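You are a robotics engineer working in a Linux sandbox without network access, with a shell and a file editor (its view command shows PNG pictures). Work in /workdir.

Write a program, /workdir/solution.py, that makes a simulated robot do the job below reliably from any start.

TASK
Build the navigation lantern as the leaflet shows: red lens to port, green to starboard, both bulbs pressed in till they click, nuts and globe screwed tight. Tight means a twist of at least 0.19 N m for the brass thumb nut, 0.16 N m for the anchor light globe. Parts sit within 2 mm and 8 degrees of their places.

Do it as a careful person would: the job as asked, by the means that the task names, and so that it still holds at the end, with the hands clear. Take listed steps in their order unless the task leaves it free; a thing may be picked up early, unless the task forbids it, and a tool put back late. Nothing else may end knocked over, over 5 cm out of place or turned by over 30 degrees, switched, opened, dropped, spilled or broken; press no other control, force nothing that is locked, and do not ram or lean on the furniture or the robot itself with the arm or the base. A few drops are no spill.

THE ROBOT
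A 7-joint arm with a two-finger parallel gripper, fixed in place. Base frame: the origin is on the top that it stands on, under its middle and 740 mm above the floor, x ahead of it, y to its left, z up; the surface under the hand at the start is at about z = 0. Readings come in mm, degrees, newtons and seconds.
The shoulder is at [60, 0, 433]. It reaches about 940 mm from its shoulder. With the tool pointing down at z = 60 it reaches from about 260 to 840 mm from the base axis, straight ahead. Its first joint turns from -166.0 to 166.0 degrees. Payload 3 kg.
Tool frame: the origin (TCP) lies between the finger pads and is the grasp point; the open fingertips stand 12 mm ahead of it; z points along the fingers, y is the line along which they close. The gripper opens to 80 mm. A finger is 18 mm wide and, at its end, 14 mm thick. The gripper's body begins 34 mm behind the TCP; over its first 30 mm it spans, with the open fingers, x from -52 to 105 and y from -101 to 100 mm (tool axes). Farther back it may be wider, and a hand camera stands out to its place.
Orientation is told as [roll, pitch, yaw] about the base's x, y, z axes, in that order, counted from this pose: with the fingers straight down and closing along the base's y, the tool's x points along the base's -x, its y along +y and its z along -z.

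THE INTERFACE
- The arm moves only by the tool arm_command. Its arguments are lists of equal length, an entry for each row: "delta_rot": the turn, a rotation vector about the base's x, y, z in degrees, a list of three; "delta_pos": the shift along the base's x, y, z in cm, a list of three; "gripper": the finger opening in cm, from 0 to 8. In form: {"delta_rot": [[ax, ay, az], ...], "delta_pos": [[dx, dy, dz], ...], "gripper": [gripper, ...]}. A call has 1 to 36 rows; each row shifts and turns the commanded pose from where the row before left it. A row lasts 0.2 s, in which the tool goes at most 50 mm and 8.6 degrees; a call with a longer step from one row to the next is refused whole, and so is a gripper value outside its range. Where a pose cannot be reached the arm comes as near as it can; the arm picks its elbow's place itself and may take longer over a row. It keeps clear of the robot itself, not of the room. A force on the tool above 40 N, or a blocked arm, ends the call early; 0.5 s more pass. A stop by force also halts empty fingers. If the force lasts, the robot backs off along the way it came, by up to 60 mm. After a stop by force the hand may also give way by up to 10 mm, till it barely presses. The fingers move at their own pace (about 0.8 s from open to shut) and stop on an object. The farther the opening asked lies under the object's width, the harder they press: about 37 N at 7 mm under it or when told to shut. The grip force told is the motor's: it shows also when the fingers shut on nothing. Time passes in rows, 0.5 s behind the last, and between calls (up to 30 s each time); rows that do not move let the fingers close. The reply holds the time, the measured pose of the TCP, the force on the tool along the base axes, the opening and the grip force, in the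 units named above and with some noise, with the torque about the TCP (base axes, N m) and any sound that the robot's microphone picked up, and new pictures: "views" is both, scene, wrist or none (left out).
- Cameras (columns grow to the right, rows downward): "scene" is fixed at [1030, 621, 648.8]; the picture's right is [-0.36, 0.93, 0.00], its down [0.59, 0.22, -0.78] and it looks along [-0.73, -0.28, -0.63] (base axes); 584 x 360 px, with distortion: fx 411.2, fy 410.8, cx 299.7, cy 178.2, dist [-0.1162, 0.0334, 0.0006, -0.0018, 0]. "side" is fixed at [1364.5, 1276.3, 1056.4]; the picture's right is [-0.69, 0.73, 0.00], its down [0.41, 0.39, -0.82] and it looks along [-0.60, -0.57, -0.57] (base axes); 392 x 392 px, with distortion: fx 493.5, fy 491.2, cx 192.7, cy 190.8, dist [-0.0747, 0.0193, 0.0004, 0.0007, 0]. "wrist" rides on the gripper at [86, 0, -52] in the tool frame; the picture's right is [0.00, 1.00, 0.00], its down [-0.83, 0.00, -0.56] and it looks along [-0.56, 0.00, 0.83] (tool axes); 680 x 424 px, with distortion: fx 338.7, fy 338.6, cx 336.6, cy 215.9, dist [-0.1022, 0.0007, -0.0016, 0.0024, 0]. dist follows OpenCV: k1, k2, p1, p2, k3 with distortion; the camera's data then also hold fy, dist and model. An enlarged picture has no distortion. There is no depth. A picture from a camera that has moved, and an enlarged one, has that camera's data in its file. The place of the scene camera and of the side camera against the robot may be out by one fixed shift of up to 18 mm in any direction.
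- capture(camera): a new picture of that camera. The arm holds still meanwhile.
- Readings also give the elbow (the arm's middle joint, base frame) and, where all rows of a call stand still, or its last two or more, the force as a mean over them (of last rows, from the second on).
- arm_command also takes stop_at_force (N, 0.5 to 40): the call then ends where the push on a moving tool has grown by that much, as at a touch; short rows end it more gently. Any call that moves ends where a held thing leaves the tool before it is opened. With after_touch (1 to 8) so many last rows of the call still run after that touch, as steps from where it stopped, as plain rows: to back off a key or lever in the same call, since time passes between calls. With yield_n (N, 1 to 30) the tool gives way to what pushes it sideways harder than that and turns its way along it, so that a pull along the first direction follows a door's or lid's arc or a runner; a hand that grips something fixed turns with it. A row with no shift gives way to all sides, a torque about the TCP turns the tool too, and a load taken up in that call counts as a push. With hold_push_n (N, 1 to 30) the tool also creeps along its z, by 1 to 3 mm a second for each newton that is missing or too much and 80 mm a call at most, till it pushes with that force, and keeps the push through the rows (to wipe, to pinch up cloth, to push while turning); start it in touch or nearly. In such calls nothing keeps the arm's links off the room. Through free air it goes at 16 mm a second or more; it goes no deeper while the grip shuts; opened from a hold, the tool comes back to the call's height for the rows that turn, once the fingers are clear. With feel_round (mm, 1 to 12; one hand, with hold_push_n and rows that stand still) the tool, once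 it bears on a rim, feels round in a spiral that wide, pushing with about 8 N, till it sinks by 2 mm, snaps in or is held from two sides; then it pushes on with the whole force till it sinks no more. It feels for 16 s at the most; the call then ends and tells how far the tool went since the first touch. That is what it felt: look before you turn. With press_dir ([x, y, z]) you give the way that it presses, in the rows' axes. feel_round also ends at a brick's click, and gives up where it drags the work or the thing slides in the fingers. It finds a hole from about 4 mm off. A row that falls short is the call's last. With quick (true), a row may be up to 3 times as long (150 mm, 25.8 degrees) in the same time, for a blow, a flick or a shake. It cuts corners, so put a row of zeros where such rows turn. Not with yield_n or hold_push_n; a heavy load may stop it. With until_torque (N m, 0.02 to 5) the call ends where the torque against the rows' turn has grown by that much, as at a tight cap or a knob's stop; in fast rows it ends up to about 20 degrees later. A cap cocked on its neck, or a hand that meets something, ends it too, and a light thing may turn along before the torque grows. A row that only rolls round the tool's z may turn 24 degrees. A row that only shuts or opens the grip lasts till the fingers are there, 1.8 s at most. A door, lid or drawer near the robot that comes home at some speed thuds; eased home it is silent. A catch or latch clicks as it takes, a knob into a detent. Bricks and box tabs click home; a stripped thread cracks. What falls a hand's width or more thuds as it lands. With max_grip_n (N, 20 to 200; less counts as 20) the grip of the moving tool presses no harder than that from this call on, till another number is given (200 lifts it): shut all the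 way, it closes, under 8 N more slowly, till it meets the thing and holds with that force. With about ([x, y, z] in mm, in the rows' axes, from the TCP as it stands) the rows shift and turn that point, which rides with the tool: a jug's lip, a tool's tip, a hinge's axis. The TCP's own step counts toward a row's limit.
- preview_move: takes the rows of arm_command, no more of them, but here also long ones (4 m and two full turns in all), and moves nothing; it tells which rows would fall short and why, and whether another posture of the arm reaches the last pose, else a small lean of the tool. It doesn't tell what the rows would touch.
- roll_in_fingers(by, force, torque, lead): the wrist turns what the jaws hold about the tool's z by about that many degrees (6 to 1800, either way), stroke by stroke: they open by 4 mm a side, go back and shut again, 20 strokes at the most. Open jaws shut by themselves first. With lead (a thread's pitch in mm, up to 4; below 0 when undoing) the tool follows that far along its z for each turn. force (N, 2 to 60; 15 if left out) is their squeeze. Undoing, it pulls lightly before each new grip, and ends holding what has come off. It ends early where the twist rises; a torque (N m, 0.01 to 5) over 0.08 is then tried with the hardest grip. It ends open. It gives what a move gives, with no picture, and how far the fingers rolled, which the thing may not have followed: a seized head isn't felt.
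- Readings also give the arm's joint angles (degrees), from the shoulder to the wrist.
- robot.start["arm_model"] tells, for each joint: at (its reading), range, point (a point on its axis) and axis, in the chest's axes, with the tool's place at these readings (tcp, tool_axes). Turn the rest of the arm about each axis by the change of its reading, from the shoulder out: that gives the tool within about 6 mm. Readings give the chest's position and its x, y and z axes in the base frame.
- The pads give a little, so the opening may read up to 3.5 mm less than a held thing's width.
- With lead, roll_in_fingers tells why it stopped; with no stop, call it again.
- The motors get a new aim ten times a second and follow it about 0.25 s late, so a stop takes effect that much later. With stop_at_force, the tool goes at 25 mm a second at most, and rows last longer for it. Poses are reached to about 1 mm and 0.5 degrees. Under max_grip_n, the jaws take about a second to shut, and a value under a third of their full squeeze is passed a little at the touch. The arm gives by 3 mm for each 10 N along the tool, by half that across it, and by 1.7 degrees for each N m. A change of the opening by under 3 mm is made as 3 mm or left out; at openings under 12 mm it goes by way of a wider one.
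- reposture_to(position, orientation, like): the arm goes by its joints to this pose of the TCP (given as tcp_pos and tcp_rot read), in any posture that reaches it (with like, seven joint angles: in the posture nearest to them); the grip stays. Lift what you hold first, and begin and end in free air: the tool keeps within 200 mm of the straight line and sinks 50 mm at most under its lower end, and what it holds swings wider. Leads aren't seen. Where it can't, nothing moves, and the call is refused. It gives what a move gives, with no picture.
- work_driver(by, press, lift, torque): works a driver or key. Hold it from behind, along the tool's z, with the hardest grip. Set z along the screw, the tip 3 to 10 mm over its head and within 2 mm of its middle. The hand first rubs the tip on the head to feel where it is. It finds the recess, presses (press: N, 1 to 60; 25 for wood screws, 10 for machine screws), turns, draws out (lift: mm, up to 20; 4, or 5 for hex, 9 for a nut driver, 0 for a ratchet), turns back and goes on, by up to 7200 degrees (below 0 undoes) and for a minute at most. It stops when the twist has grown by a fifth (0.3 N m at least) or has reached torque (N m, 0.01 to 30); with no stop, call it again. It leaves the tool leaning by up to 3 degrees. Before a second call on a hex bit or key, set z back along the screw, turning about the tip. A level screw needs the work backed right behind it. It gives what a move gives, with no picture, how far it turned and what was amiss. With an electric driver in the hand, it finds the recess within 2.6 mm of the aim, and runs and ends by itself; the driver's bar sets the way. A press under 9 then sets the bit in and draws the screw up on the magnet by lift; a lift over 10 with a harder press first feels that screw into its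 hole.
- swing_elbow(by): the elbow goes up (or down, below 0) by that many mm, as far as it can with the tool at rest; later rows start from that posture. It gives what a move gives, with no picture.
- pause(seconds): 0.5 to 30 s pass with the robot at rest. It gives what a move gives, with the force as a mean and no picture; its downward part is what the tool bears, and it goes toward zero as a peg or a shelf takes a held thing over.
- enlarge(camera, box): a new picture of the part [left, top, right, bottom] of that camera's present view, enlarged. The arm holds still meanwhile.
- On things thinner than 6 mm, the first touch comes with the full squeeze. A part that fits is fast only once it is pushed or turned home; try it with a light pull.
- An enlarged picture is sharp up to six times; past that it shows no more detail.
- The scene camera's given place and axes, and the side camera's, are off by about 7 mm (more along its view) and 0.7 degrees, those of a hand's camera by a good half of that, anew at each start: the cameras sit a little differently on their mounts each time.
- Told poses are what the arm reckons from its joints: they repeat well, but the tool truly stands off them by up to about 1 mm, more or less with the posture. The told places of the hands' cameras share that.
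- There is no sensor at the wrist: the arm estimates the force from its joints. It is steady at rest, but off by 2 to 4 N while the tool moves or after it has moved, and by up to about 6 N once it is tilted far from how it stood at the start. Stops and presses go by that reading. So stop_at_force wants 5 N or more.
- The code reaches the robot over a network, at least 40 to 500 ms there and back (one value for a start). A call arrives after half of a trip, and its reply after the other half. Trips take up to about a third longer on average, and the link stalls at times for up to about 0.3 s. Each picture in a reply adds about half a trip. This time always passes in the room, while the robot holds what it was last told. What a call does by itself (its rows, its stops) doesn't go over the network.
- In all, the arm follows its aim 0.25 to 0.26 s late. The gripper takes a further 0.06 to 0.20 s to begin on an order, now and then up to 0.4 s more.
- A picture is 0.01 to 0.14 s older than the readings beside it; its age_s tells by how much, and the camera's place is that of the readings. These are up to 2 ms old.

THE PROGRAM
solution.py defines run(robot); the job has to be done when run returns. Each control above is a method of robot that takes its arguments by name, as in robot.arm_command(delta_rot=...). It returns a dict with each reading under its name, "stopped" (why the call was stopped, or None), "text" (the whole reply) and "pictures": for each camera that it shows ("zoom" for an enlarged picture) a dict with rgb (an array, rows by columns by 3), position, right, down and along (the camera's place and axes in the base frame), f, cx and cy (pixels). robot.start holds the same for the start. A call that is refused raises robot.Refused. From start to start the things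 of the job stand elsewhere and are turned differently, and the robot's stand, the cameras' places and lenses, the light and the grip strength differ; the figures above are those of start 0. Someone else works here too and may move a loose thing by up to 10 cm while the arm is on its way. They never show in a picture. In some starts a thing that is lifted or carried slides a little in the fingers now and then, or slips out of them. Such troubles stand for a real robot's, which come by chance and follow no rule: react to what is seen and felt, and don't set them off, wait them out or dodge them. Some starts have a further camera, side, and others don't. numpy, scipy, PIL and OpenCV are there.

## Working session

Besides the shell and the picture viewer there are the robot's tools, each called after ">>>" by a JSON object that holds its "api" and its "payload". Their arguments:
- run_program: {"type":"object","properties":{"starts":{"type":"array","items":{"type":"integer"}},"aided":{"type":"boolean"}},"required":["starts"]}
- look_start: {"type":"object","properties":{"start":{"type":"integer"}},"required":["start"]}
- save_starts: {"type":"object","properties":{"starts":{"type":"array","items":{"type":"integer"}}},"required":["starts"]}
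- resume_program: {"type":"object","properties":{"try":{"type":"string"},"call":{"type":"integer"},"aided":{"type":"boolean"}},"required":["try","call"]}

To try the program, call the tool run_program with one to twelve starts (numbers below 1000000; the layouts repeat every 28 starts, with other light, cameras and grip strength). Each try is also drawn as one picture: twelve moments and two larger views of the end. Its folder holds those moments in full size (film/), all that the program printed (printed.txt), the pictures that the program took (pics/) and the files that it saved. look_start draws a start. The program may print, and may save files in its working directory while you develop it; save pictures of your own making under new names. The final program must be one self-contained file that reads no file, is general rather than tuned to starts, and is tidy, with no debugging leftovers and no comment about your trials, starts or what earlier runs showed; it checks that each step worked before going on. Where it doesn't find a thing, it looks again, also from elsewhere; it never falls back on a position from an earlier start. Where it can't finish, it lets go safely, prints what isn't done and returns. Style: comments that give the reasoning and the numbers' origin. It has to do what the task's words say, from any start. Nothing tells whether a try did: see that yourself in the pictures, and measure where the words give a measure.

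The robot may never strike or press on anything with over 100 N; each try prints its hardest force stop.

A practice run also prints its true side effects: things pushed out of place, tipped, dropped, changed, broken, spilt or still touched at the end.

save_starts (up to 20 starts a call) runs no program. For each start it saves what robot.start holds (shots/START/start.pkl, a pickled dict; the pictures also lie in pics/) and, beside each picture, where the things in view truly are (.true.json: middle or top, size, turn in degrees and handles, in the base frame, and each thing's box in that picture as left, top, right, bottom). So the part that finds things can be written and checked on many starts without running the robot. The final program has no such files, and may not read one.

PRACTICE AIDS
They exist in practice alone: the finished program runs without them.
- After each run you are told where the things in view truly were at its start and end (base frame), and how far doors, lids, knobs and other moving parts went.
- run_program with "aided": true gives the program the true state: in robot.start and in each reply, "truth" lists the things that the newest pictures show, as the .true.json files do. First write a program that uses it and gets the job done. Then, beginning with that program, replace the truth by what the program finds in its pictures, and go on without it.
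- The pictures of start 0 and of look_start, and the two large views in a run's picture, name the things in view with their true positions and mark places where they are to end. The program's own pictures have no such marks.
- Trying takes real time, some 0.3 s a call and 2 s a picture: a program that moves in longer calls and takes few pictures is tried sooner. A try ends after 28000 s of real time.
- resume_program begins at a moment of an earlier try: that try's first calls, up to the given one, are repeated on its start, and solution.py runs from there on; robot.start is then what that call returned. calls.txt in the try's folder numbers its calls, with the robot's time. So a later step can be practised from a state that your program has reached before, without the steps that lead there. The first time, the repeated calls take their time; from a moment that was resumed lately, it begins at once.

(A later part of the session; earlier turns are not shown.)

>>> {"api": "run_program", "payload": {"starts": [73,75,76,80,83,58,60,61,69,72,74,77]}}

```text
start 73: the program ran to its end; ended at 1280 s after 762 calls; force stops 0; side effects: none; picture: runs/034_start73/film.png
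truly, at the start (base frame, mm): light screen middle [725.0, 238.0, 32.0], turned -53.0 degrees; light screen middle [286.0, 156.0, 32.0], turned -76.0 degrees; red side lens middle [739.0, 396.0, 32.0], turned -28.0 degrees; white stern lens middle [642.0, 417.0, 32.0], turned -52.0 degrees; green side lens middle [466.0, 426.0, 32.0], turned 2.0 degrees; lantern deck middle [195.0, 231.0, 18.0], turned 180.0 degrees; large lantern bulb middle [541.0, 298.0, 22.0], turned -161.0 degrees; small lantern bulb middle [240.0, 337.0, 18.0], turned 100.0 degrees; brass thumb nut middle [171.0, 402.0, 17.0], turned 144.0 degrees; brass thumb nut middle [125.0, 436.0, 17.0], turned 152.0 degrees; brass thumb nut middle [137.0, 335.0, 17.0], turned 150.0 degrees; anchor light globe middle [25.0, 378.0, 37.0], turned -64.0 degrees; lantern foot middle [395.0, 280.0, 58.0], turned 180.0 degrees; lantern kit board middle [395.0, 305.0, 9.0], turned 180.0 degrees
truly, at the end (base frame, mm): light screen middle [366.0, 292.0, 68.0], turned 157.0 degrees; light screen middle [424.0, 292.0, 68.0], turned 22.0 degrees; red side lens middle [422.0, 262.0, 68.0], turned -34.0 degrees; white stern lens middle [394.0, 309.0, 68.0], turned 90.0 degrees; green side lens middle [369.0, 261.0, 68.0], turned -146.0 degrees; lantern deck middle [395.0, 272.0, 100.0], turned -180.0 degrees; large lantern bulb middle [395.0, 280.0, 65.0], turned 114.0 degrees; small lantern bulb middle [395.0, 280.0, 115.0], turned 71.0 degrees; brass thumb nut middle [395.0, 223.0, 104.0], turned -154.0 degrees; brass thumb nut middle [342.0, 302.0, 104.0], turned -61.0 degrees; brass thumb nut middle [448.0, 302.0, 103.0], turned 102.0 degrees; anchor light globe middle [395.0, 280.0, 124.0], turned -169.0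 degrees; lantern foot middle [395.0, 280.0, 58.0], turned 180.0 degrees; lantern kit board middle [395.0, 305.0, 9.0], turned 180.0 degrees; lantern leaflet middle [434.0, 15.0, 133.0], turned 178.0 degrees
truly, parts that move: blue mailer left front ear turns from 90 (shut) to 0 (open) degrees: -0 at the start, -0 to -0 on the way, -0 at the end; blue mailer right front ear turns from 90 (shut) to 0 (open) degrees: -0 at the start, -0 to -0 on the way, -0 at the end; blue mailer front wall turns from 90 (shut) to 0 (open) degrees: 0 at the start, 0 to 0 on the way, 0 at the end
reached 19 t0 real 2830 calls 761

start 75: the program ran to its end; ended at 1414 s after 825 calls; force stops 0; side effects: none; picture: runs/034_start75/film.png
truly, at the start (base frame, mm): light screen middle [767.0, -394.0, 32.0], turned -57.0 degrees; light screen middle [446.0, -446.0, 32.0], turned -73.0 degrees; red side lens middle [727.0, -304.0, 32.0], turned 178.0 degrees; white stern lens middle [740.0, -223.0, 32.0], turned -32.0 degrees; green side lens middle [592.0, -158.0, 32.0], turned -68.0 degrees; lantern deck middle [195.0, -369.0, 18.0], turned 180.0 degrees; large lantern bulb middle [511.0, -458.0, 21.0], turned -175.0 degrees; small lantern bulb middle [187.0, -263.0, 18.0], turned -112.0 degrees; brass thumb nut middle [256.0, -264.0, 17.0], turned -18.0 degrees; brass thumb nut middle [231.0, -142.0, 17.0], turned 77.0 degrees; brass thumb nut middle [139.0, -240.0, 17.0], turned -128.0 degrees; anchor light globe middle [16.0, -207.0, 37.0], turned -16.0 degrees; lantern kit board middle [395.0, -295.0, 9.0], turned 180.0 degrees; lantern foot middle [395.0, -320.0, 58.0], turned 180.0 degrees
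truly, at the end (base frame, mm): light screen middle [366.0, -309.0, 68.0], turned 158.0 degrees; light screen middle [424.0, -308.0, 68.0], turned 23.0 degrees; red side lens middle [422.0, -339.0, 68.0], turned -34.0 degrees; white stern lens middle [395.0, -292.0, 68.0], turned 90.0 degrees; green side lens middle [368.0, -339.0, 68.0], turned -146.0 degrees; lantern deck middle [395.0, -330.0, 100.0], turned 180.0 degrees; large lantern bulb middle [395.0, -321.0, 65.0], turned -63.0 degrees; small lantern bulb middle [395.0, -321.0, 115.0], turned 42.0 degrees; brass thumb nut middle [395.0, -378.0, 104.0], turned 155.0 degrees; brass thumb nut middle [448.0, -299.0, 103.0], turned 73.0 degrees; brass thumb nut middle [342.0, -299.0, 104.0], turned 109.0 degrees; anchor light globe middle [395.0, -321.0, 124.0], turned 89.0 degrees; lantern foot middle [395.0, -321.0, 58.0], turned 180.0 degrees; lantern kit board middle [395.0, -295.0, 9.0], turned 180.0 degrees; lantern leaflet middle [377.0, -598.0, 133.0], turned 178.0 degrees
reached 19 t0 real 3018 calls 824

start 76: the program ran to its end; ended at 1299 s after 749 calls; force stops 1, the hardest at 40 N; side effects: none; picture: runs/034_start76/film.png
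truly, at the start (base frame, mm): light screen middle [487.0, 392.0, 32.0], turned 1.0 degrees; light screen middle [529.0, 314.0, 32.0], turned 148.0 degrees; red side lens middle [766.0, 305.0, 32.0], turned -76.0 degrees; white stern lens middle [658.0, 351.0, 32.0], turned -19.0 degrees; green side lens middle [622.0, 233.0, 32.0], turned 101.0 degrees; lantern deck middle [195.0, 231.0, 18.0], turned 180.0 degrees; large lantern bulb middle [325.0, 155.0, 21.0], turned -9.0 degrees; small lantern bulb middle [103.0, 454.0, 18.0], turned 70.0 degrees; brass thumb nut middle [263.0, 356.0, 17.0], turned -61.0 degrees; brass thumb nut middle [170.0, 431.0, 17.0], turned -96.0 degrees; brass thumb nut middle [32.0, 417.0, 17.0], turned 162.0 degrees; anchor light globe middle [4.0, 291.0, 37.0], turned 94.0 degrees; lantern foot middle [395.0, 280.0, 58.0], turned 180.0 degrees; lantern kit board middle [395.0, 305.0, 9.0], turned 180.0 degrees; lantern leaflet middle [417.0, 15.0, 133.0], turned 180.0 degrees
truly, at the end (base frame, mm): light screen middle [366.0, 292.0, 68.0], turned 158.0 degrees; light screen middle [424.0, 292.0, 68.0], turned 22.0 degrees; red side lens middle [422.0, 263.0, 68.0], turned -33.0 degrees; white stern lens middle [396.0, 309.0, 68.0], turned 91.0 degrees; green side lens middle [369.0, 261.0, 68.0], turned -146.0 degrees; lantern deck middle [395.0, 271.0, 100.0], turned -180.0 degrees; large lantern bulb middle [395.0, 280.0, 65.0], turned 27.0 degrees; small lantern bulb middle [395.0, 280.0, 115.0], turned 110.0 degrees; brass thumb nut middle [395.0, 223.0, 104.0], turned 12.0 degrees; brass thumb nut middle [447.0, 302.0, 104.0], turned 38.0 degrees; brass thumb nut middle [342.0, 302.0, 103.0], turned -122.0 degrees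; anchor light globe middle [395.0, 280.0, 124.0], turned 34.0 degrees; lantern foot middle [395.0, 280.0, 58.0], turned -180.0 degrees; lantern kit board middle [395.0, 305.0, 9.0], turned 180.0 degrees; lantern leaflet middle [417.0, 15.0, 133.0], turned 180.0 degrees
Trouble: stopped on the way: stopped in row 2: the held thing left the tool; the commanded pose is now the measured one
reached 19 t0 real 2823 calls 748

start 80: the program ran to its end; ended at 1471 s after 754 calls; force stops 0; side effects: none; picture: runs/034_start80/film.png
truly, at the start (base frame, mm): light screen middle [528.0, 413.0, 32.0], turned 41.0 degrees; light screen middle [592.0, 241.0, 32.0], turned 4.0 degrees; red side lens middle [746.0, 337.0, 32.0], turned -5.0 degrees; white stern lens middle [653.0, 317.0, 32.0], turned -160.0 degrees; green side lens middle [769.0, 213.0, 32.0], turned 115.0 degrees; lantern deck middle [195.0, 231.0, 18.0], turned 180.0 degrees; large lantern bulb middle [598.0, 195.0, 21.0], turned 72.0 degrees; small lantern bulb middle [150.0, 320.0, 18.0], turned 123.0 degrees; brass thumb nut middle [297.0, 452.0, 17.0], turned -68.0 degrees; brass thumb nut middle [247.0, 349.0, 17.0], turned -68.0 degrees; brass thumb nut middle [47.0, 420.0, 17.0], turned -173.0 degrees; anchor light globe middle [114.0, 413.0, 37.0], turned 2.0 degrees; lantern leaflet middle [405.0, 10.0, 133.0], turned 179.0 degrees
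truly, at the end (base frame, mm): light screen middle [424.0, 292.0, 68.0], turned 22.0 degrees; light screen middle [366.0, 292.0, 68.0], turned 157.0 degrees; red side lens middle [422.0, 262.0, 68.0], turned -34.0 degrees; white stern lens middle [396.0, 309.0, 68.0], turned 90.0 degrees; green side lens middle [368.0, 263.0, 68.0], turned -146.0 degrees; lantern deck middle [394.0, 272.0, 100.0], turned 180.0 degrees; large lantern bulb middle [395.0, 280.0, 65.0], turned 43.0 degrees; small lantern bulb middle [395.0, 280.0, 115.0], turned 33.0 degrees; brass thumb nut middle [448.0, 302.0, 103.0], turned -76.0 degrees; brass thumb nut middle [395.0, 223.0, 104.0], turned 35.0 degrees; brass thumb nut middle [342.0, 302.0, 104.0], turned -35.0 degrees; anchor light globe middle [395.0, 280.0, 124.0], turned -71.0 degrees; lantern foot middle [395.0, 280.0, 58.0], turned 180.0 degrees; lantern kit board middle [395.0, 305.0, 9.0], turned 180.0 degrees; lantern leaflet middle [405.0, 10.0, 133.0], turned 179.0 degrees
Trouble: the arm can't go there: it found no way there; nothing moved
reached 19 t0 real 3075 calls 753

start 83: the program ran to its end; ended at 1340 s after 785 calls; force stops 0; side effects: none; picture: runs/034_start83/film.png
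truly, at the start (base frame, mm): light screen middle [386.0, 426.0, 32.0], turned 52.0 degrees; light screen middle [605.0, 192.0, 32.0], turned 135.0 degrees; red side lens middle [696.0, 431.0, 32.0], turned -34.0 degrees; white stern lens middle [665.0, 357.0, 32.0], turned -66.0 degrees; green side lens middle [723.0, 216.0, 32.0], turned 118.0 degrees; lantern deck middle [195.0, 231.0, 18.0], turned 180.0 degrees; large lantern bulb middle [551.0, 170.0, 21.0], turned -24.0 degrees; small lantern bulb middle [172.0, 428.0, 18.0], turned 163.0 degrees; brass thumb nut middle [241.0, 341.0, 17.0], turned -8.0 degrees; brass thumb nut middle [173.0, 365.0, 17.0], turned 97.0 degrees; brass thumb nut middle [24.0, 385.0, 17.0], turned 38.0 degrees; anchor light globe middle [44.0, 292.0, 37.0], turned 127.0 degrees; lantern foot middle [395.0, 280.0, 58.0], turned 180.0 degrees; lantern leaflet middle [465.0, 14.0, 133.0], turned -178.0 degrees; lantern kit board middle [395.0, 305.0, 9.0], turned 180.0 degrees
truly, at the end (base frame, mm): light screen middle [424.0, 291.0, 68.0], turned 23.0 degrees; light screen middle [366.0, 291.0, 68.0], turned 158.0 degrees; red side lens middle [422.0, 261.0, 68.0], turned -34.0 degrees; white stern lens middle [395.0, 310.0, 68.0], turned 90.0 degrees; green side lens middle [368.0, 262.0, 68.0], turned -146.0 degrees; lantern deck middle [395.0, 270.0, 100.0], turned 180.0 degrees; large lantern bulb middle [395.0, 279.0, 65.0], turned 180.0 degrees; small lantern bulb middle [395.0, 279.0, 115.0], turned 40.0 degrees; brass thumb nut middle [395.0, 222.0, 104.0], turned 136.0 degrees; brass thumb nut middle [448.0, 301.0, 104.0], turned 145.0 degrees; brass thumb nut middle [342.0, 301.0, 104.0], turned 160.0 degrees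; anchor light globe middle [395.0, 279.0, 124.0], turned 99.0 degrees; lantern foot middle [395.0, 279.0, 58.0], turned 180.0 degrees; lantern kit board middle [395.0, 305.0, 9.0], turned 180.0 degrees; lantern leaflet middle [465.0, 14.0, 133.0], turned -178.0 degrees
reached 19 t0 real 2905 calls 784

start 58: the program ran to its end; ended at 1195 s after 709 calls; force stops 0; side effects: none; picture: runs/034_start58/film.png
truly, at the start (base frame, mm): light screen middle [176.0, 348.0, 32.0], turned -92.0 degrees; light screen middle [387.0, 597.0, 32.0], turned -33.0 degrees; red side lens middle [258.0, 760.0, 32.0], turned -130.0 degrees; white stern lens middle [148.0, 730.0, 32.0], turned 26.0 degrees; green side lens middle [169.0, 451.0, 32.0], turned 78.0 degrees; lantern deck middle [369.0, 195.0, 18.0], turned -90.0 degrees; large lantern bulb middle [443.0, 512.0, 21.0], turned 155.0 degrees; small lantern bulb middle [395.0, 75.0, 28.0], turned -90.0 degrees; brass thumb nut middle [170.0, 83.0, 17.0], turned -172.0 degrees; brass thumb nut middle [270.0, 203.0, 17.0], turned -85.0 degrees; brass thumb nut middle [278.0, 138.0, 17.0], turned -173.0 degrees; anchor light globe middle [289.0, 33.0, 37.0], turned 134.0 degrees; lantern kit board middle [295.0, 395.0, 9.0], turned -90.0 degrees; lantern foot middle [320.0, 395.0, 58.0], turned -90.0 degrees
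truly, at the end (base frame, mm): light screen middle [309.0, 424.0, 68.0], turned 112.0 degrees; light screen middle [308.0, 366.0, 68.0], turned -113.0 degrees; red side lens middle [339.0, 421.0, 68.0], turned 56.0 degrees; white stern lens middle [291.0, 394.0, 68.0], turned 180.0 degrees; green side lens middle [338.0, 368.0, 68.0], turned -56.0 degrees; lantern deck middle [329.0, 395.0, 100.0], turned -90.0 degrees; large lantern bulb middle [320.0, 395.0, 65.0], turned 128.0 degrees; small lantern bulb middle [321.0, 395.0, 115.0], turned -91.0 degrees; brass thumb nut middle [298.0, 342.0, 104.0], turned 58.0 degrees; brass thumb nut middle [377.0, 395.0, 104.0], turned 8.0 degrees; brass thumb nut middle [299.0, 447.0, 103.0], turned -168.0 degrees; anchor light globe middle [321.0, 395.0, 124.0], turned 166.0 degrees; lantern foot middle [320.0, 395.0, 58.0], turned -90.0 degrees; lantern kit board middle [295.0, 395.0, 9.0], turned -90.0 degrees; lantern leaflet middle [585.0, 380.0, 133.0], turned -89.0 degrees
reached 19 t0 real 2690 calls 708

start 60: the program ran to its end; ended at 1263 s after 720 calls; force stops 0; side effects: none; picture: runs/034_start60/film.png
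truly, at the start (base frame, mm): light screen middle [420.0, 450.0, 32.0], turned -21.0 degrees; light screen middle [616.0, 315.0, 32.0], turned 17.0 degrees; red side lens middle [728.0, 413.0, 32.0], turned -40.0 degrees; white stern lens middle [762.0, 292.0, 32.0], turned 168.0 degrees; green side lens middle [648.0, 225.0, 32.0], turned 115.0 degrees; lantern deck middle [195.0, 231.0, 18.0], turned 180.0 degrees; large lantern bulb middle [572.0, 166.0, 21.0], turned 158.0 degrees; small lantern bulb middle [235.0, 394.0, 18.0], turned -163.0 degrees; brass thumb nut middle [186.0, 434.0, 17.0], turned -113.0 degrees; brass thumb nut middle [126.0, 458.0, 17.0], turned 68.0 degrees; brass thumb nut middle [44.0, 385.0, 17.0], turned 28.0 degrees; anchor light globe middle [60.0, 315.0, 37.0], turned 180.0 degrees; lantern foot middle [395.0, 280.0, 58.0], turned 180.0 degrees; lantern kit board middle [395.0, 305.0, 9.0], turned 180.0 degrees
truly, at the end (base frame, mm): light screen middle [424.0, 293.0, 68.0], turned 22.0 degrees; light screen middle [366.0, 292.0, 68.0], turned 158.0 degrees; red side lens middle [422.0, 262.0, 68.0], turned -33.0 degrees; white stern lens middle [396.0, 310.0, 68.0], turned 90.0 degrees; green side lens middle [368.0, 263.0, 68.0], turned -146.0 degrees; lantern deck middle [396.0, 272.0, 100.0], turned -180.0 degrees; large lantern bulb middle [395.0, 281.0, 65.0], turned 42.0 degrees; small lantern bulb middle [396.0, 281.0, 115.0], turned -23.0 degrees; brass thumb nut middle [395.0, 224.0, 104.0], turned 41.0 degrees; brass thumb nut middle [448.0, 302.0, 103.0], turned 71.0 degrees; brass thumb nut middle [343.0, 302.0, 104.0], turned -127.0 degrees; anchor light globe middle [396.0, 281.0, 124.0], turned 65.0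 degrees; lantern foot middle [395.0, 281.0, 58.0], turned -180.0 degrees; lantern kit board middle [395.0, 305.0, 9.0], turned 180.0 degrees; lantern leaflet middle [418.0, 12.0, 133.0], turned 178.0 degrees
reached 19 t0 real 2958 calls 719

start 61: the program ran to its end; ended at 1347 s after 796 calls; force stops 0; side effects: none; picture: runs/034_start61/film.png
truly, at the start (base frame, mm): light screen middle [54.0, 543.0, 23.0], turned 34.0 degrees; light screen middle [438.0, 409.0, 32.0], turned -167.0 degrees; red side lens middle [147.0, 669.0, 32.0], turned -143.0 degrees; white stern lens middle [245.0, 661.0, 32.0], turned -109.0 degrees; green side lens middle [382.0, 725.0, 32.0], turned 111.0 degrees; lantern deck middle [369.0, 195.0, 18.0], turned -90.0 degrees; large lantern bulb middle [296.0, 607.0, 21.0], turned -78.0 degrees; small lantern bulb middle [171.0, 155.0, 18.0], turned 60.0 degrees; brass thumb nut middle [164.0, 283.0, 17.0], turned -107.0 degrees; brass thumb nut middle [249.0, 233.0, 17.0], turned -176.0 degrees; brass thumb nut middle [305.0, 39.0, 17.0], turned -19.0 degrees; anchor light globe middle [231.0, 50.0, 37.0], turned -1.0 degrees; lantern foot middle [320.0, 395.0, 58.0], turned -90.0 degrees; lantern kit board middle [295.0, 395.0, 9.0], turned -90.0 degrees
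truly, at the end (base frame, mm): light screen middle [308.0, 366.0, 68.0], turned -113.0 degrees; light screen middle [309.0, 424.0, 68.0], turned 112.0 degrees; red side lens middle [338.0, 421.0, 68.0], turned 57.0 degrees; white stern lens middle [291.0, 394.0, 68.0], turned -180.0 degrees; green side lens middle [338.0, 367.0, 68.0], turned -56.0 degrees; lantern deck middle [329.0, 395.0, 100.0], turned -90.0 degrees; large lantern bulb middle [320.0, 395.0, 65.0], turned -140.0 degrees; small lantern bulb middle [320.0, 395.0, 115.0], turned 165.0 degrees; brass thumb nut middle [299.0, 448.0, 103.0], turned -91.0 degrees; brass thumb nut middle [377.0, 395.0, 104.0], turned -70.0 degrees; brass thumb nut middle [299.0, 342.0, 104.0], turned -135.0 degrees; anchor light globe middle [320.0, 395.0, 124.0], turned -18.0 degrees; lantern foot middle [320.0, 395.0, 58.0], turned -90.0 degrees; lantern kit board middle [295.0, 395.0, 9.0], turned -90.0 degrees; lantern leaflet middle [577.0, 363.0, 133.0], turned -91.0 degrees
reached 19 t0 real 3000 calls 795

start 69: the program ran to its end; ended at 1226 s after 832 calls; force stops 0; side effects: none; picture: runs/034_start69/film.png
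truly, at the start (base frame, mm): light screen middle [739.0, 230.0, 32.0], turned -45.0 degrees; light screen middle [559.0, 197.0, 32.0], turned -94.0 degrees; red side lens middle [631.0, 320.0, 32.0], turned -90.0 degrees; white stern lens middle [614.0, 428.0, 32.0], turned -28.0 degrees; green side lens middle [715.0, 198.0, 32.0], turned -132.0 degrees; lantern deck middle [399.0, -123.0, 18.0], turned -135.0 degrees; large lantern bulb middle [586.0, 157.0, 21.0], turned 32.0 degrees; small lantern bulb middle [332.0, -226.0, 28.0], turned -135.0 degrees; brass thumb nut middle [180.0, -59.0, 17.0], turned -153.0 degrees; brass thumb nut middle [284.0, 49.0, 17.0], turned 78.0 degrees; brass thumb nut middle [262.0, -52.0, 17.0], turned -170.0 degrees; anchor light globe middle [228.0, -149.0, 37.0], turned 28.0 degrees; lantern kit board middle [488.0, 71.0, 9.0], turned -135.0 degrees; lantern foot middle [506.0, 53.0, 58.0], turned -135.0 degrees
truly, at the end (base frame, mm): light screen middle [476.0, 41.0, 68.0], turned -158.0 degrees; light screen middle [518.0, 82.0, 68.0], turned 68.0 degrees; red side lens middle [537.0, 59.0, 68.0], turned 12.0 degrees; white stern lens middle [516.0, 142.0, 31.0], turned -17.0 degrees; green side lens middle [500.0, 22.0, 68.0], turned -101.0 degrees; lantern deck middle [399.0, -123.0, 18.0], turned -135.0 degrees; large lantern bulb middle [506.0, 53.0, 65.0], turned 35.0 degrees; small lantern bulb middle [332.0, -226.0, 28.0], turned -135.0 degrees; brass thumb nut middle [180.0, -59.0, 17.0], turned -153.0 degrees; brass thumb nut middle [284.0, 49.0, 17.0], turned 78.0 degrees; brass thumb nut middle [262.0, -52.0, 17.0], turned -170.0 degrees; anchor light globe middle [228.0, -149.0, 37.0], turned 28.0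 degrees; lantern foot middle [506.0, 53.0, 58.0], turned -135.0 degrees
Trouble: stopped on the way: the held thing left the tool; the commanded pose is now the measured one
Trouble: the fingers did not shut on the large bulb
Trouble: stopped on the way: the held thing left the tool; the commanded pose is now the measured one
Trouble: no stern lens is to be seen
Trouble: no stern lens is to be seen
Trouble: no stern lens is to be seen
Trouble: no stern lens is to be seen
Trouble: no stern lens is to be seen
Trouble: no stern lens is to be seen
Trouble: no stern lens is to be seen
Trouble: no stern lens is to be seen
Trouble: no stern lens is to be seen
NOT DONE 6 set the stern lens in

start 72: the program ran to its end; ended at 1382 s after 772 calls; force stops 0; side effects: none; picture: runs/034_start72/film.png
truly, at the start (base frame, mm): light screen middle [366.0, 163.0, 32.0], turned 26.0 degrees; light screen middle [574.0, -68.0, 32.0], turned 30.0 degrees; red side lens middle [578.0, 387.0, 12.0], turned 133.0 degrees; white stern lens middle [712.0, 332.0, 32.0], turned -56.0 degrees; green side lens middle [795.0, 257.0, 32.0], turned 86.0 degrees; lantern deck middle [399.0, -123.0, 18.0], turned -135.0 degrees; large lantern bulb middle [731.0, 108.0, 21.0], turned -107.0 degrees; small lantern bulb middle [332.0, -226.0, 28.0], turned -135.0 degrees; brass thumb nut middle [293.0, -56.0, 17.0], turned -34.0 degrees; brass thumb nut middle [293.0, 55.0, 17.0], turned -23.0 degrees; brass thumb nut middle [203.0, -66.0, 17.0], turned -6.0 degrees; anchor light globe middle [233.0, -216.0, 37.0], turned 126.0 degrees; lantern foot middle [506.0, 53.0, 58.0], turned -135.0 degrees; lantern kit board middle [488.0, 71.0, 9.0], turned -135.0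 degrees
truly, at the end (base frame, mm): light screen middle [476.0, 40.0, 68.0], turned -157.0 degrees; light screen middle [518.0, 82.0, 68.0], turned 68.0 degrees; red side lens middle [538.0, 59.0, 68.0], turned 11.0 degrees; white stern lens middle [485.0, 74.0, 68.0], turned 136.0 degrees; green side lens middle [499.0, 21.0, 68.0], turned -101.0 degrees; lantern deck middle [512.0, 47.0, 100.0], turned -135.0 degrees; large lantern bulb middle [506.0, 53.0, 65.0], turned 154.0 degrees; small lantern bulb middle [506.0, 53.0, 115.0], turned -45.0 degrees; brass thumb nut middle [527.0, 105.0, 103.0], turned 47.0 degrees; brass thumb nut middle [546.0, 13.0, 104.0], turned 104.0 degrees; brass thumb nut middle [453.0, 31.0, 104.0], turned -69.0 degrees; anchor light globe middle [506.0, 53.0, 124.0], turned 128.0 degrees; lantern foot middle [506.0, 53.0, 58.0], turned -135.0 degrees; lantern kit board middle [488.0, 71.0, 9.0], turned -135.0 degrees; lantern leaflet middle [668.0, -159.0, 133.0], turned -133.0 degrees
reached 19 t0 real 3029 calls 771

start 74: the program ran to its end; ended at 1520 s after 802 calls; force stops 0; side effects: none; picture: runs/034_start74/film.png
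truly, at the start (base frame, mm): light screen middle [198.0, 511.0, 32.0], turned -13.0 degrees; light screen middle [257.0, 547.0, 32.0], turned 86.0 degrees; red side lens middle [96.0, 736.0, 8.0], turned 45.0 degrees; white stern lens middle [309.0, 722.0, 32.0], turned 101.0 degrees; green side lens middle [406.0, 657.0, 32.0], turned 116.0 degrees; lantern deck middle [369.0, 195.0, 18.0], turned -90.0 degrees; large lantern bulb middle [446.0, 522.0, 21.0], turned -72.0 degrees; small lantern bulb middle [284.0, 183.0, 18.0], turned -56.0 degrees; brass thumb nut middle [158.0, 222.0, 17.0], turned -57.0 degrees; brass thumb nut middle [262.0, 232.0, 17.0], turned 149.0 degrees; brass thumb nut middle [210.0, 129.0, 17.0], turned -90.0 degrees; anchor light globe middle [305.0, 78.0, 37.0], turned -67.0 degrees; lantern leaflet middle [591.0, 337.0, 133.0], turned -87.0 degrees; lantern foot middle [320.0, 395.0, 58.0], turned -90.0 degrees; lantern kit board middle [295.0, 395.0, 9.0], turned -90.0 degrees
truly, at the end (base frame, mm): light screen middle [308.0, 365.0, 68.0], turned -113.0 degrees; light screen middle [308.0, 424.0, 68.0], turned 113.0 degrees; red side lens middle [339.0, 422.0, 68.0], turned 56.0 degrees; white stern lens middle [291.0, 395.0, 68.0], turned 180.0 degrees; green side lens middle [339.0, 367.0, 68.0], turned -56.0 degrees; lantern deck middle [329.0, 395.0, 100.0], turned -90.0 degrees; large lantern bulb middle [320.0, 395.0, 65.0], turned -152.0 degrees; small lantern bulb middle [320.0, 395.0, 115.0], turned 115.0 degrees; brass thumb nut middle [299.0, 447.0, 103.0], turned -58.0 degrees; brass thumb nut middle [377.0, 394.0, 104.0], turned -46.0 degrees; brass thumb nut middle [298.0, 342.0, 104.0], turned 105.0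 degrees; anchor light globe middle [320.0, 395.0, 124.0], turned -38.0 degrees; lantern foot middle [320.0, 395.0, 58.0], turned -90.0 degrees; lantern kit board middle [295.0, 395.0, 9.0], turned -90.0 degrees; lantern leaflet middle [591.0, 337.0, 133.0], turned -87.0 degrees
reached 19 t0 real 3162 calls 801

start 77: the program ran to its end; ended at 1384 s after 781 calls; force stops 0; side effects: none; picture: runs/034_start77/film.png
truly, at the start (base frame, mm): light screen middle [144.0, 569.0, 32.0], turned 139.0 degrees; light screen middle [436.0, 436.0, 32.0], turned -60.0 degrees; red side lens middle [265.0, 651.0, 32.0], turned 129.0 degrees; white stern lens middle [304.0, 707.0, 32.0], turned -104.0 degrees; green side lens middle [392.0, 696.0, 32.0], turned -42.0 degrees; lantern deck middle [369.0, 195.0, 18.0], turned -90.0 degrees; large lantern bulb middle [326.0, 566.0, 21.0], turned -137.0 degrees; small lantern bulb middle [197.0, 180.0, 18.0], turned -13.0 degrees; brass thumb nut middle [219.0, 225.0, 17.0], turned -150.0 degrees; brass thumb nut middle [275.0, 212.0, 17.0], turned 75.0 degrees; brass thumb nut middle [242.0, 1.0, 17.0], turned 63.0 degrees; anchor light globe middle [202.0, 62.0, 37.0], turned 176.0 degrees; lantern kit board middle [295.0, 395.0, 9.0], turned -90.0 degrees; lantern foot middle [320.0, 395.0, 58.0], turned -90.0 degrees
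truly, at the end (base frame, mm): light screen middle [308.0, 366.0, 68.0], turned -113.0 degrees; light screen middle [308.0, 424.0, 68.0], turned 112.0 degrees; red side lens middle [338.0, 422.0, 68.0], turned 56.0 degrees; white stern lens middle [291.0, 396.0, 68.0], turned 180.0 degrees; green side lens middle [339.0, 368.0, 68.0], turned -56.0 degrees; lantern deck middle [329.0, 396.0, 100.0], turned -90.0 degrees; large lantern bulb middle [320.0, 395.0, 65.0], turned -139.0 degrees; small lantern bulb middle [320.0, 396.0, 115.0], turned 153.0 degrees; brass thumb nut middle [298.0, 448.0, 103.0], turned -95.0 degrees; brass thumb nut middle [377.0, 395.0, 104.0], turned -134.0 degrees; brass thumb nut middle [298.0, 342.0, 104.0], turned -73.0 degrees; anchor light globe middle [320.0, 396.0, 124.0], turned -152.0 degrees; lantern foot middle [320.0, 395.0, 58.0], turned -90.0 degrees; lantern kit board middle [295.0, 395.0, 9.0], turned -90.0 degrees; lantern leaflet middle [586.0, 359.0, 133.0], turned -93.0 degrees
reached 19 t0 real 3014 calls 780
```

```bash
cd /workdir; grep -n '#' runs/034_start69/trace.txt | awk -F: '$1>330' | grep -v 'notice 0.[0-3]s \[\]' | cut -c1-200 | sed -n 1,70p; ls runs/034_start69 | tail -30 | tr '\n' ' '
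```

```text
332:   # foot [-0.45  0.02 -0.28  0.03  0.06  0.02]
336:   # lower green lens True off [0.7,-0.4,-0.3] calls 2
339:   # inhand green lens 1.00/55 [-0.2  0.4 -0.2 -0.9  0.5 -0.6] w 4.8 
340:   # put_in green lens height -0.3 calls 7
347:   # sits green lens 0.96 [-0.4  0.1 -0.8  0.2 -0.2  0.3]
348:   # DONE 5 set the green lens in to starboard t0 real 840
349:   # STATE 6 call 258
354:   # notice 1.5s ['stern lens r0 [613.7,428.2,31.3] s1.9'] gone ['stern lens']
358:   # RIBS [0.800000011920929,16.200000762939453] up 1.0
359:   # plan 0.2s stern lens cost 3.0 final True w4 o16 T0 tilt 0>0 to [505.6,53.4,45.6] r0
363:   # notice 0.8s ['stern lens r0 [613.9,428.1,31.6] s3.6'] gone ['stern lens']
370:   # inhand stern lens 0.98/215 [ 0.   0.5 -0.  -0.7 -0.  -0.4] w 4.8 
373:   # >> Trouble: stopped on the way: the held thing left the tool; the commanded pose is now the measured one
380:   # notice 1.1s ['small bulb r1 [486.7,160.5,18.2] s0.3'] gone []
394:   # notice 4.9s ['deck r0 [398.3,-122.0,18.1] s1.5', 'small bulb r0 [332.3,-226.1,28.1] s1.9'] gone ['deck', 'small bulb']
399:   # notice 0.7s [] gone []
411:   # notice 0.7s [] gone []
441:   # notice 0.6s [] gone []
445:   # notice 1.0s ['small bulb r1 [567.6,139.5,18.3] s0.8'] gone []
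458:   # >> Trouble: no stern lens is to be seen
485:   # notice 1.6s ['nut r0 [181.1,-58.4,16.5] s0.8', 'nut r0 [283.4,49.0,16.4] s0.8'] gone ['nut', 'nut']
489:   # notice 0.6s [] gone []
493:   # notice 1.0s [] gone []
497:   # notice 0.9s ['small bulb r1 [567.4,133.6,18.3] s0.2'] gone []
525:   # notice 1.9s [] gone []
537:   # >> Trouble: no stern lens is to be seen
550:   # notice 2.9s [] gone []
556:   # notice 2.6s ['small bulb r1 [558.9,162.4,18.2] s0.6'] gone []
564:   # notice 0.5s [] gone []
576:   # notice 0.9s ['nut r0 [262.6,-52.0,16.6] s0.9'] gone ['nut']
606:   # notice 1.4s [] gone []
618:   # >> Trouble: no stern lens is to be seen
626:   # notice 0.5s [] gone []
630:   # notice 1.4s [] gone []
653:   # notice 0.5s [] gone []
685:   # notice 1.7s [] gone []
691:   # notice 1.8s [] gone []
696:   # notice 0.6s [] gone []
697:   # >> Trouble: no stern lens is to be seen
705:   # notice 0.5s [] gone []
710:   # notice 0.8s [] gone []
716:   # notice 2.7s [] gone []
725:   # notice 0.5s [] gone []
763:   # notice 0.7s [] gone []
767:   # notice 1.9s [] gone []
779:   # >> Trouble: no stern lens is to be seen
783:   # notice 0.6s [] gone []
792:   # notice 3.1s [] gone []
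798:   # notice 2.7s ['small bulb r1 [558.8,162.4,18.2] s0.6'] gone []
806:   # notice 0.6s [] gone []
848:   # notice 1.6s ['small bulb r1 [568.6,135.8,18.3] s0.7'] gone ['small bulb']
860:   # >> Trouble: no stern lens is to be seen
872:   # notice 2.0s [] gone []
895:   # notice 0.5s [] gone []
927:   # notice 1.7s [] gone []
939:   # >> Trouble: no stern lens is to be seen
952:   # notice 3.1s [] gone []
958:   # notice 2.8s ['small bulb r1 [490.7,161.9,18.2] s0.7', 'small bulb r1 [558.6,162.2,18.2] s0.6'] gone ['small bulb']
966:   # notice 0.5s [] gone []
1020:   # >> Trouble: no stern lens is to be seen
1032:   # notice 2.0s [] gone []
1055:   # notice 0.5s [] gone []
1087:   # notice 1.0s [] gone []
1093:   # notice 2.2s [] gone []
1098:   # notice 0.7s ['small bulb r1 [475.3,154.6,18.3] s0.2'] gone []
1099:   # >> Trouble: no stern lens is to be seen
1100:   # >> NOT DONE 6 set the stern lens in
o0777_notice595.jpg o0780_notice41.jpg o0785_notice656.jpg o0789_notice200.jpg o0792_notice693.jpg o0795_notice435.jpg o0798_notice824.jpg o0801_notice394.jpg o0804_notice49.jpg o0807_notice0.jpg o0810_notice24.jpg o0813_notice719.jpg o0816_notice128.jpg o0819_notice534.jpg o0822_notice398.jpg o0827_notice878.jpg o0831_notice17.jpg pics printed.txt ribs0199.npz ribs0233.npz ribs0265.npz solution.py state01.pkl state02.pkl state03.pkl state04.pkl state05.pkl state06.pkl trace.txt 
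```

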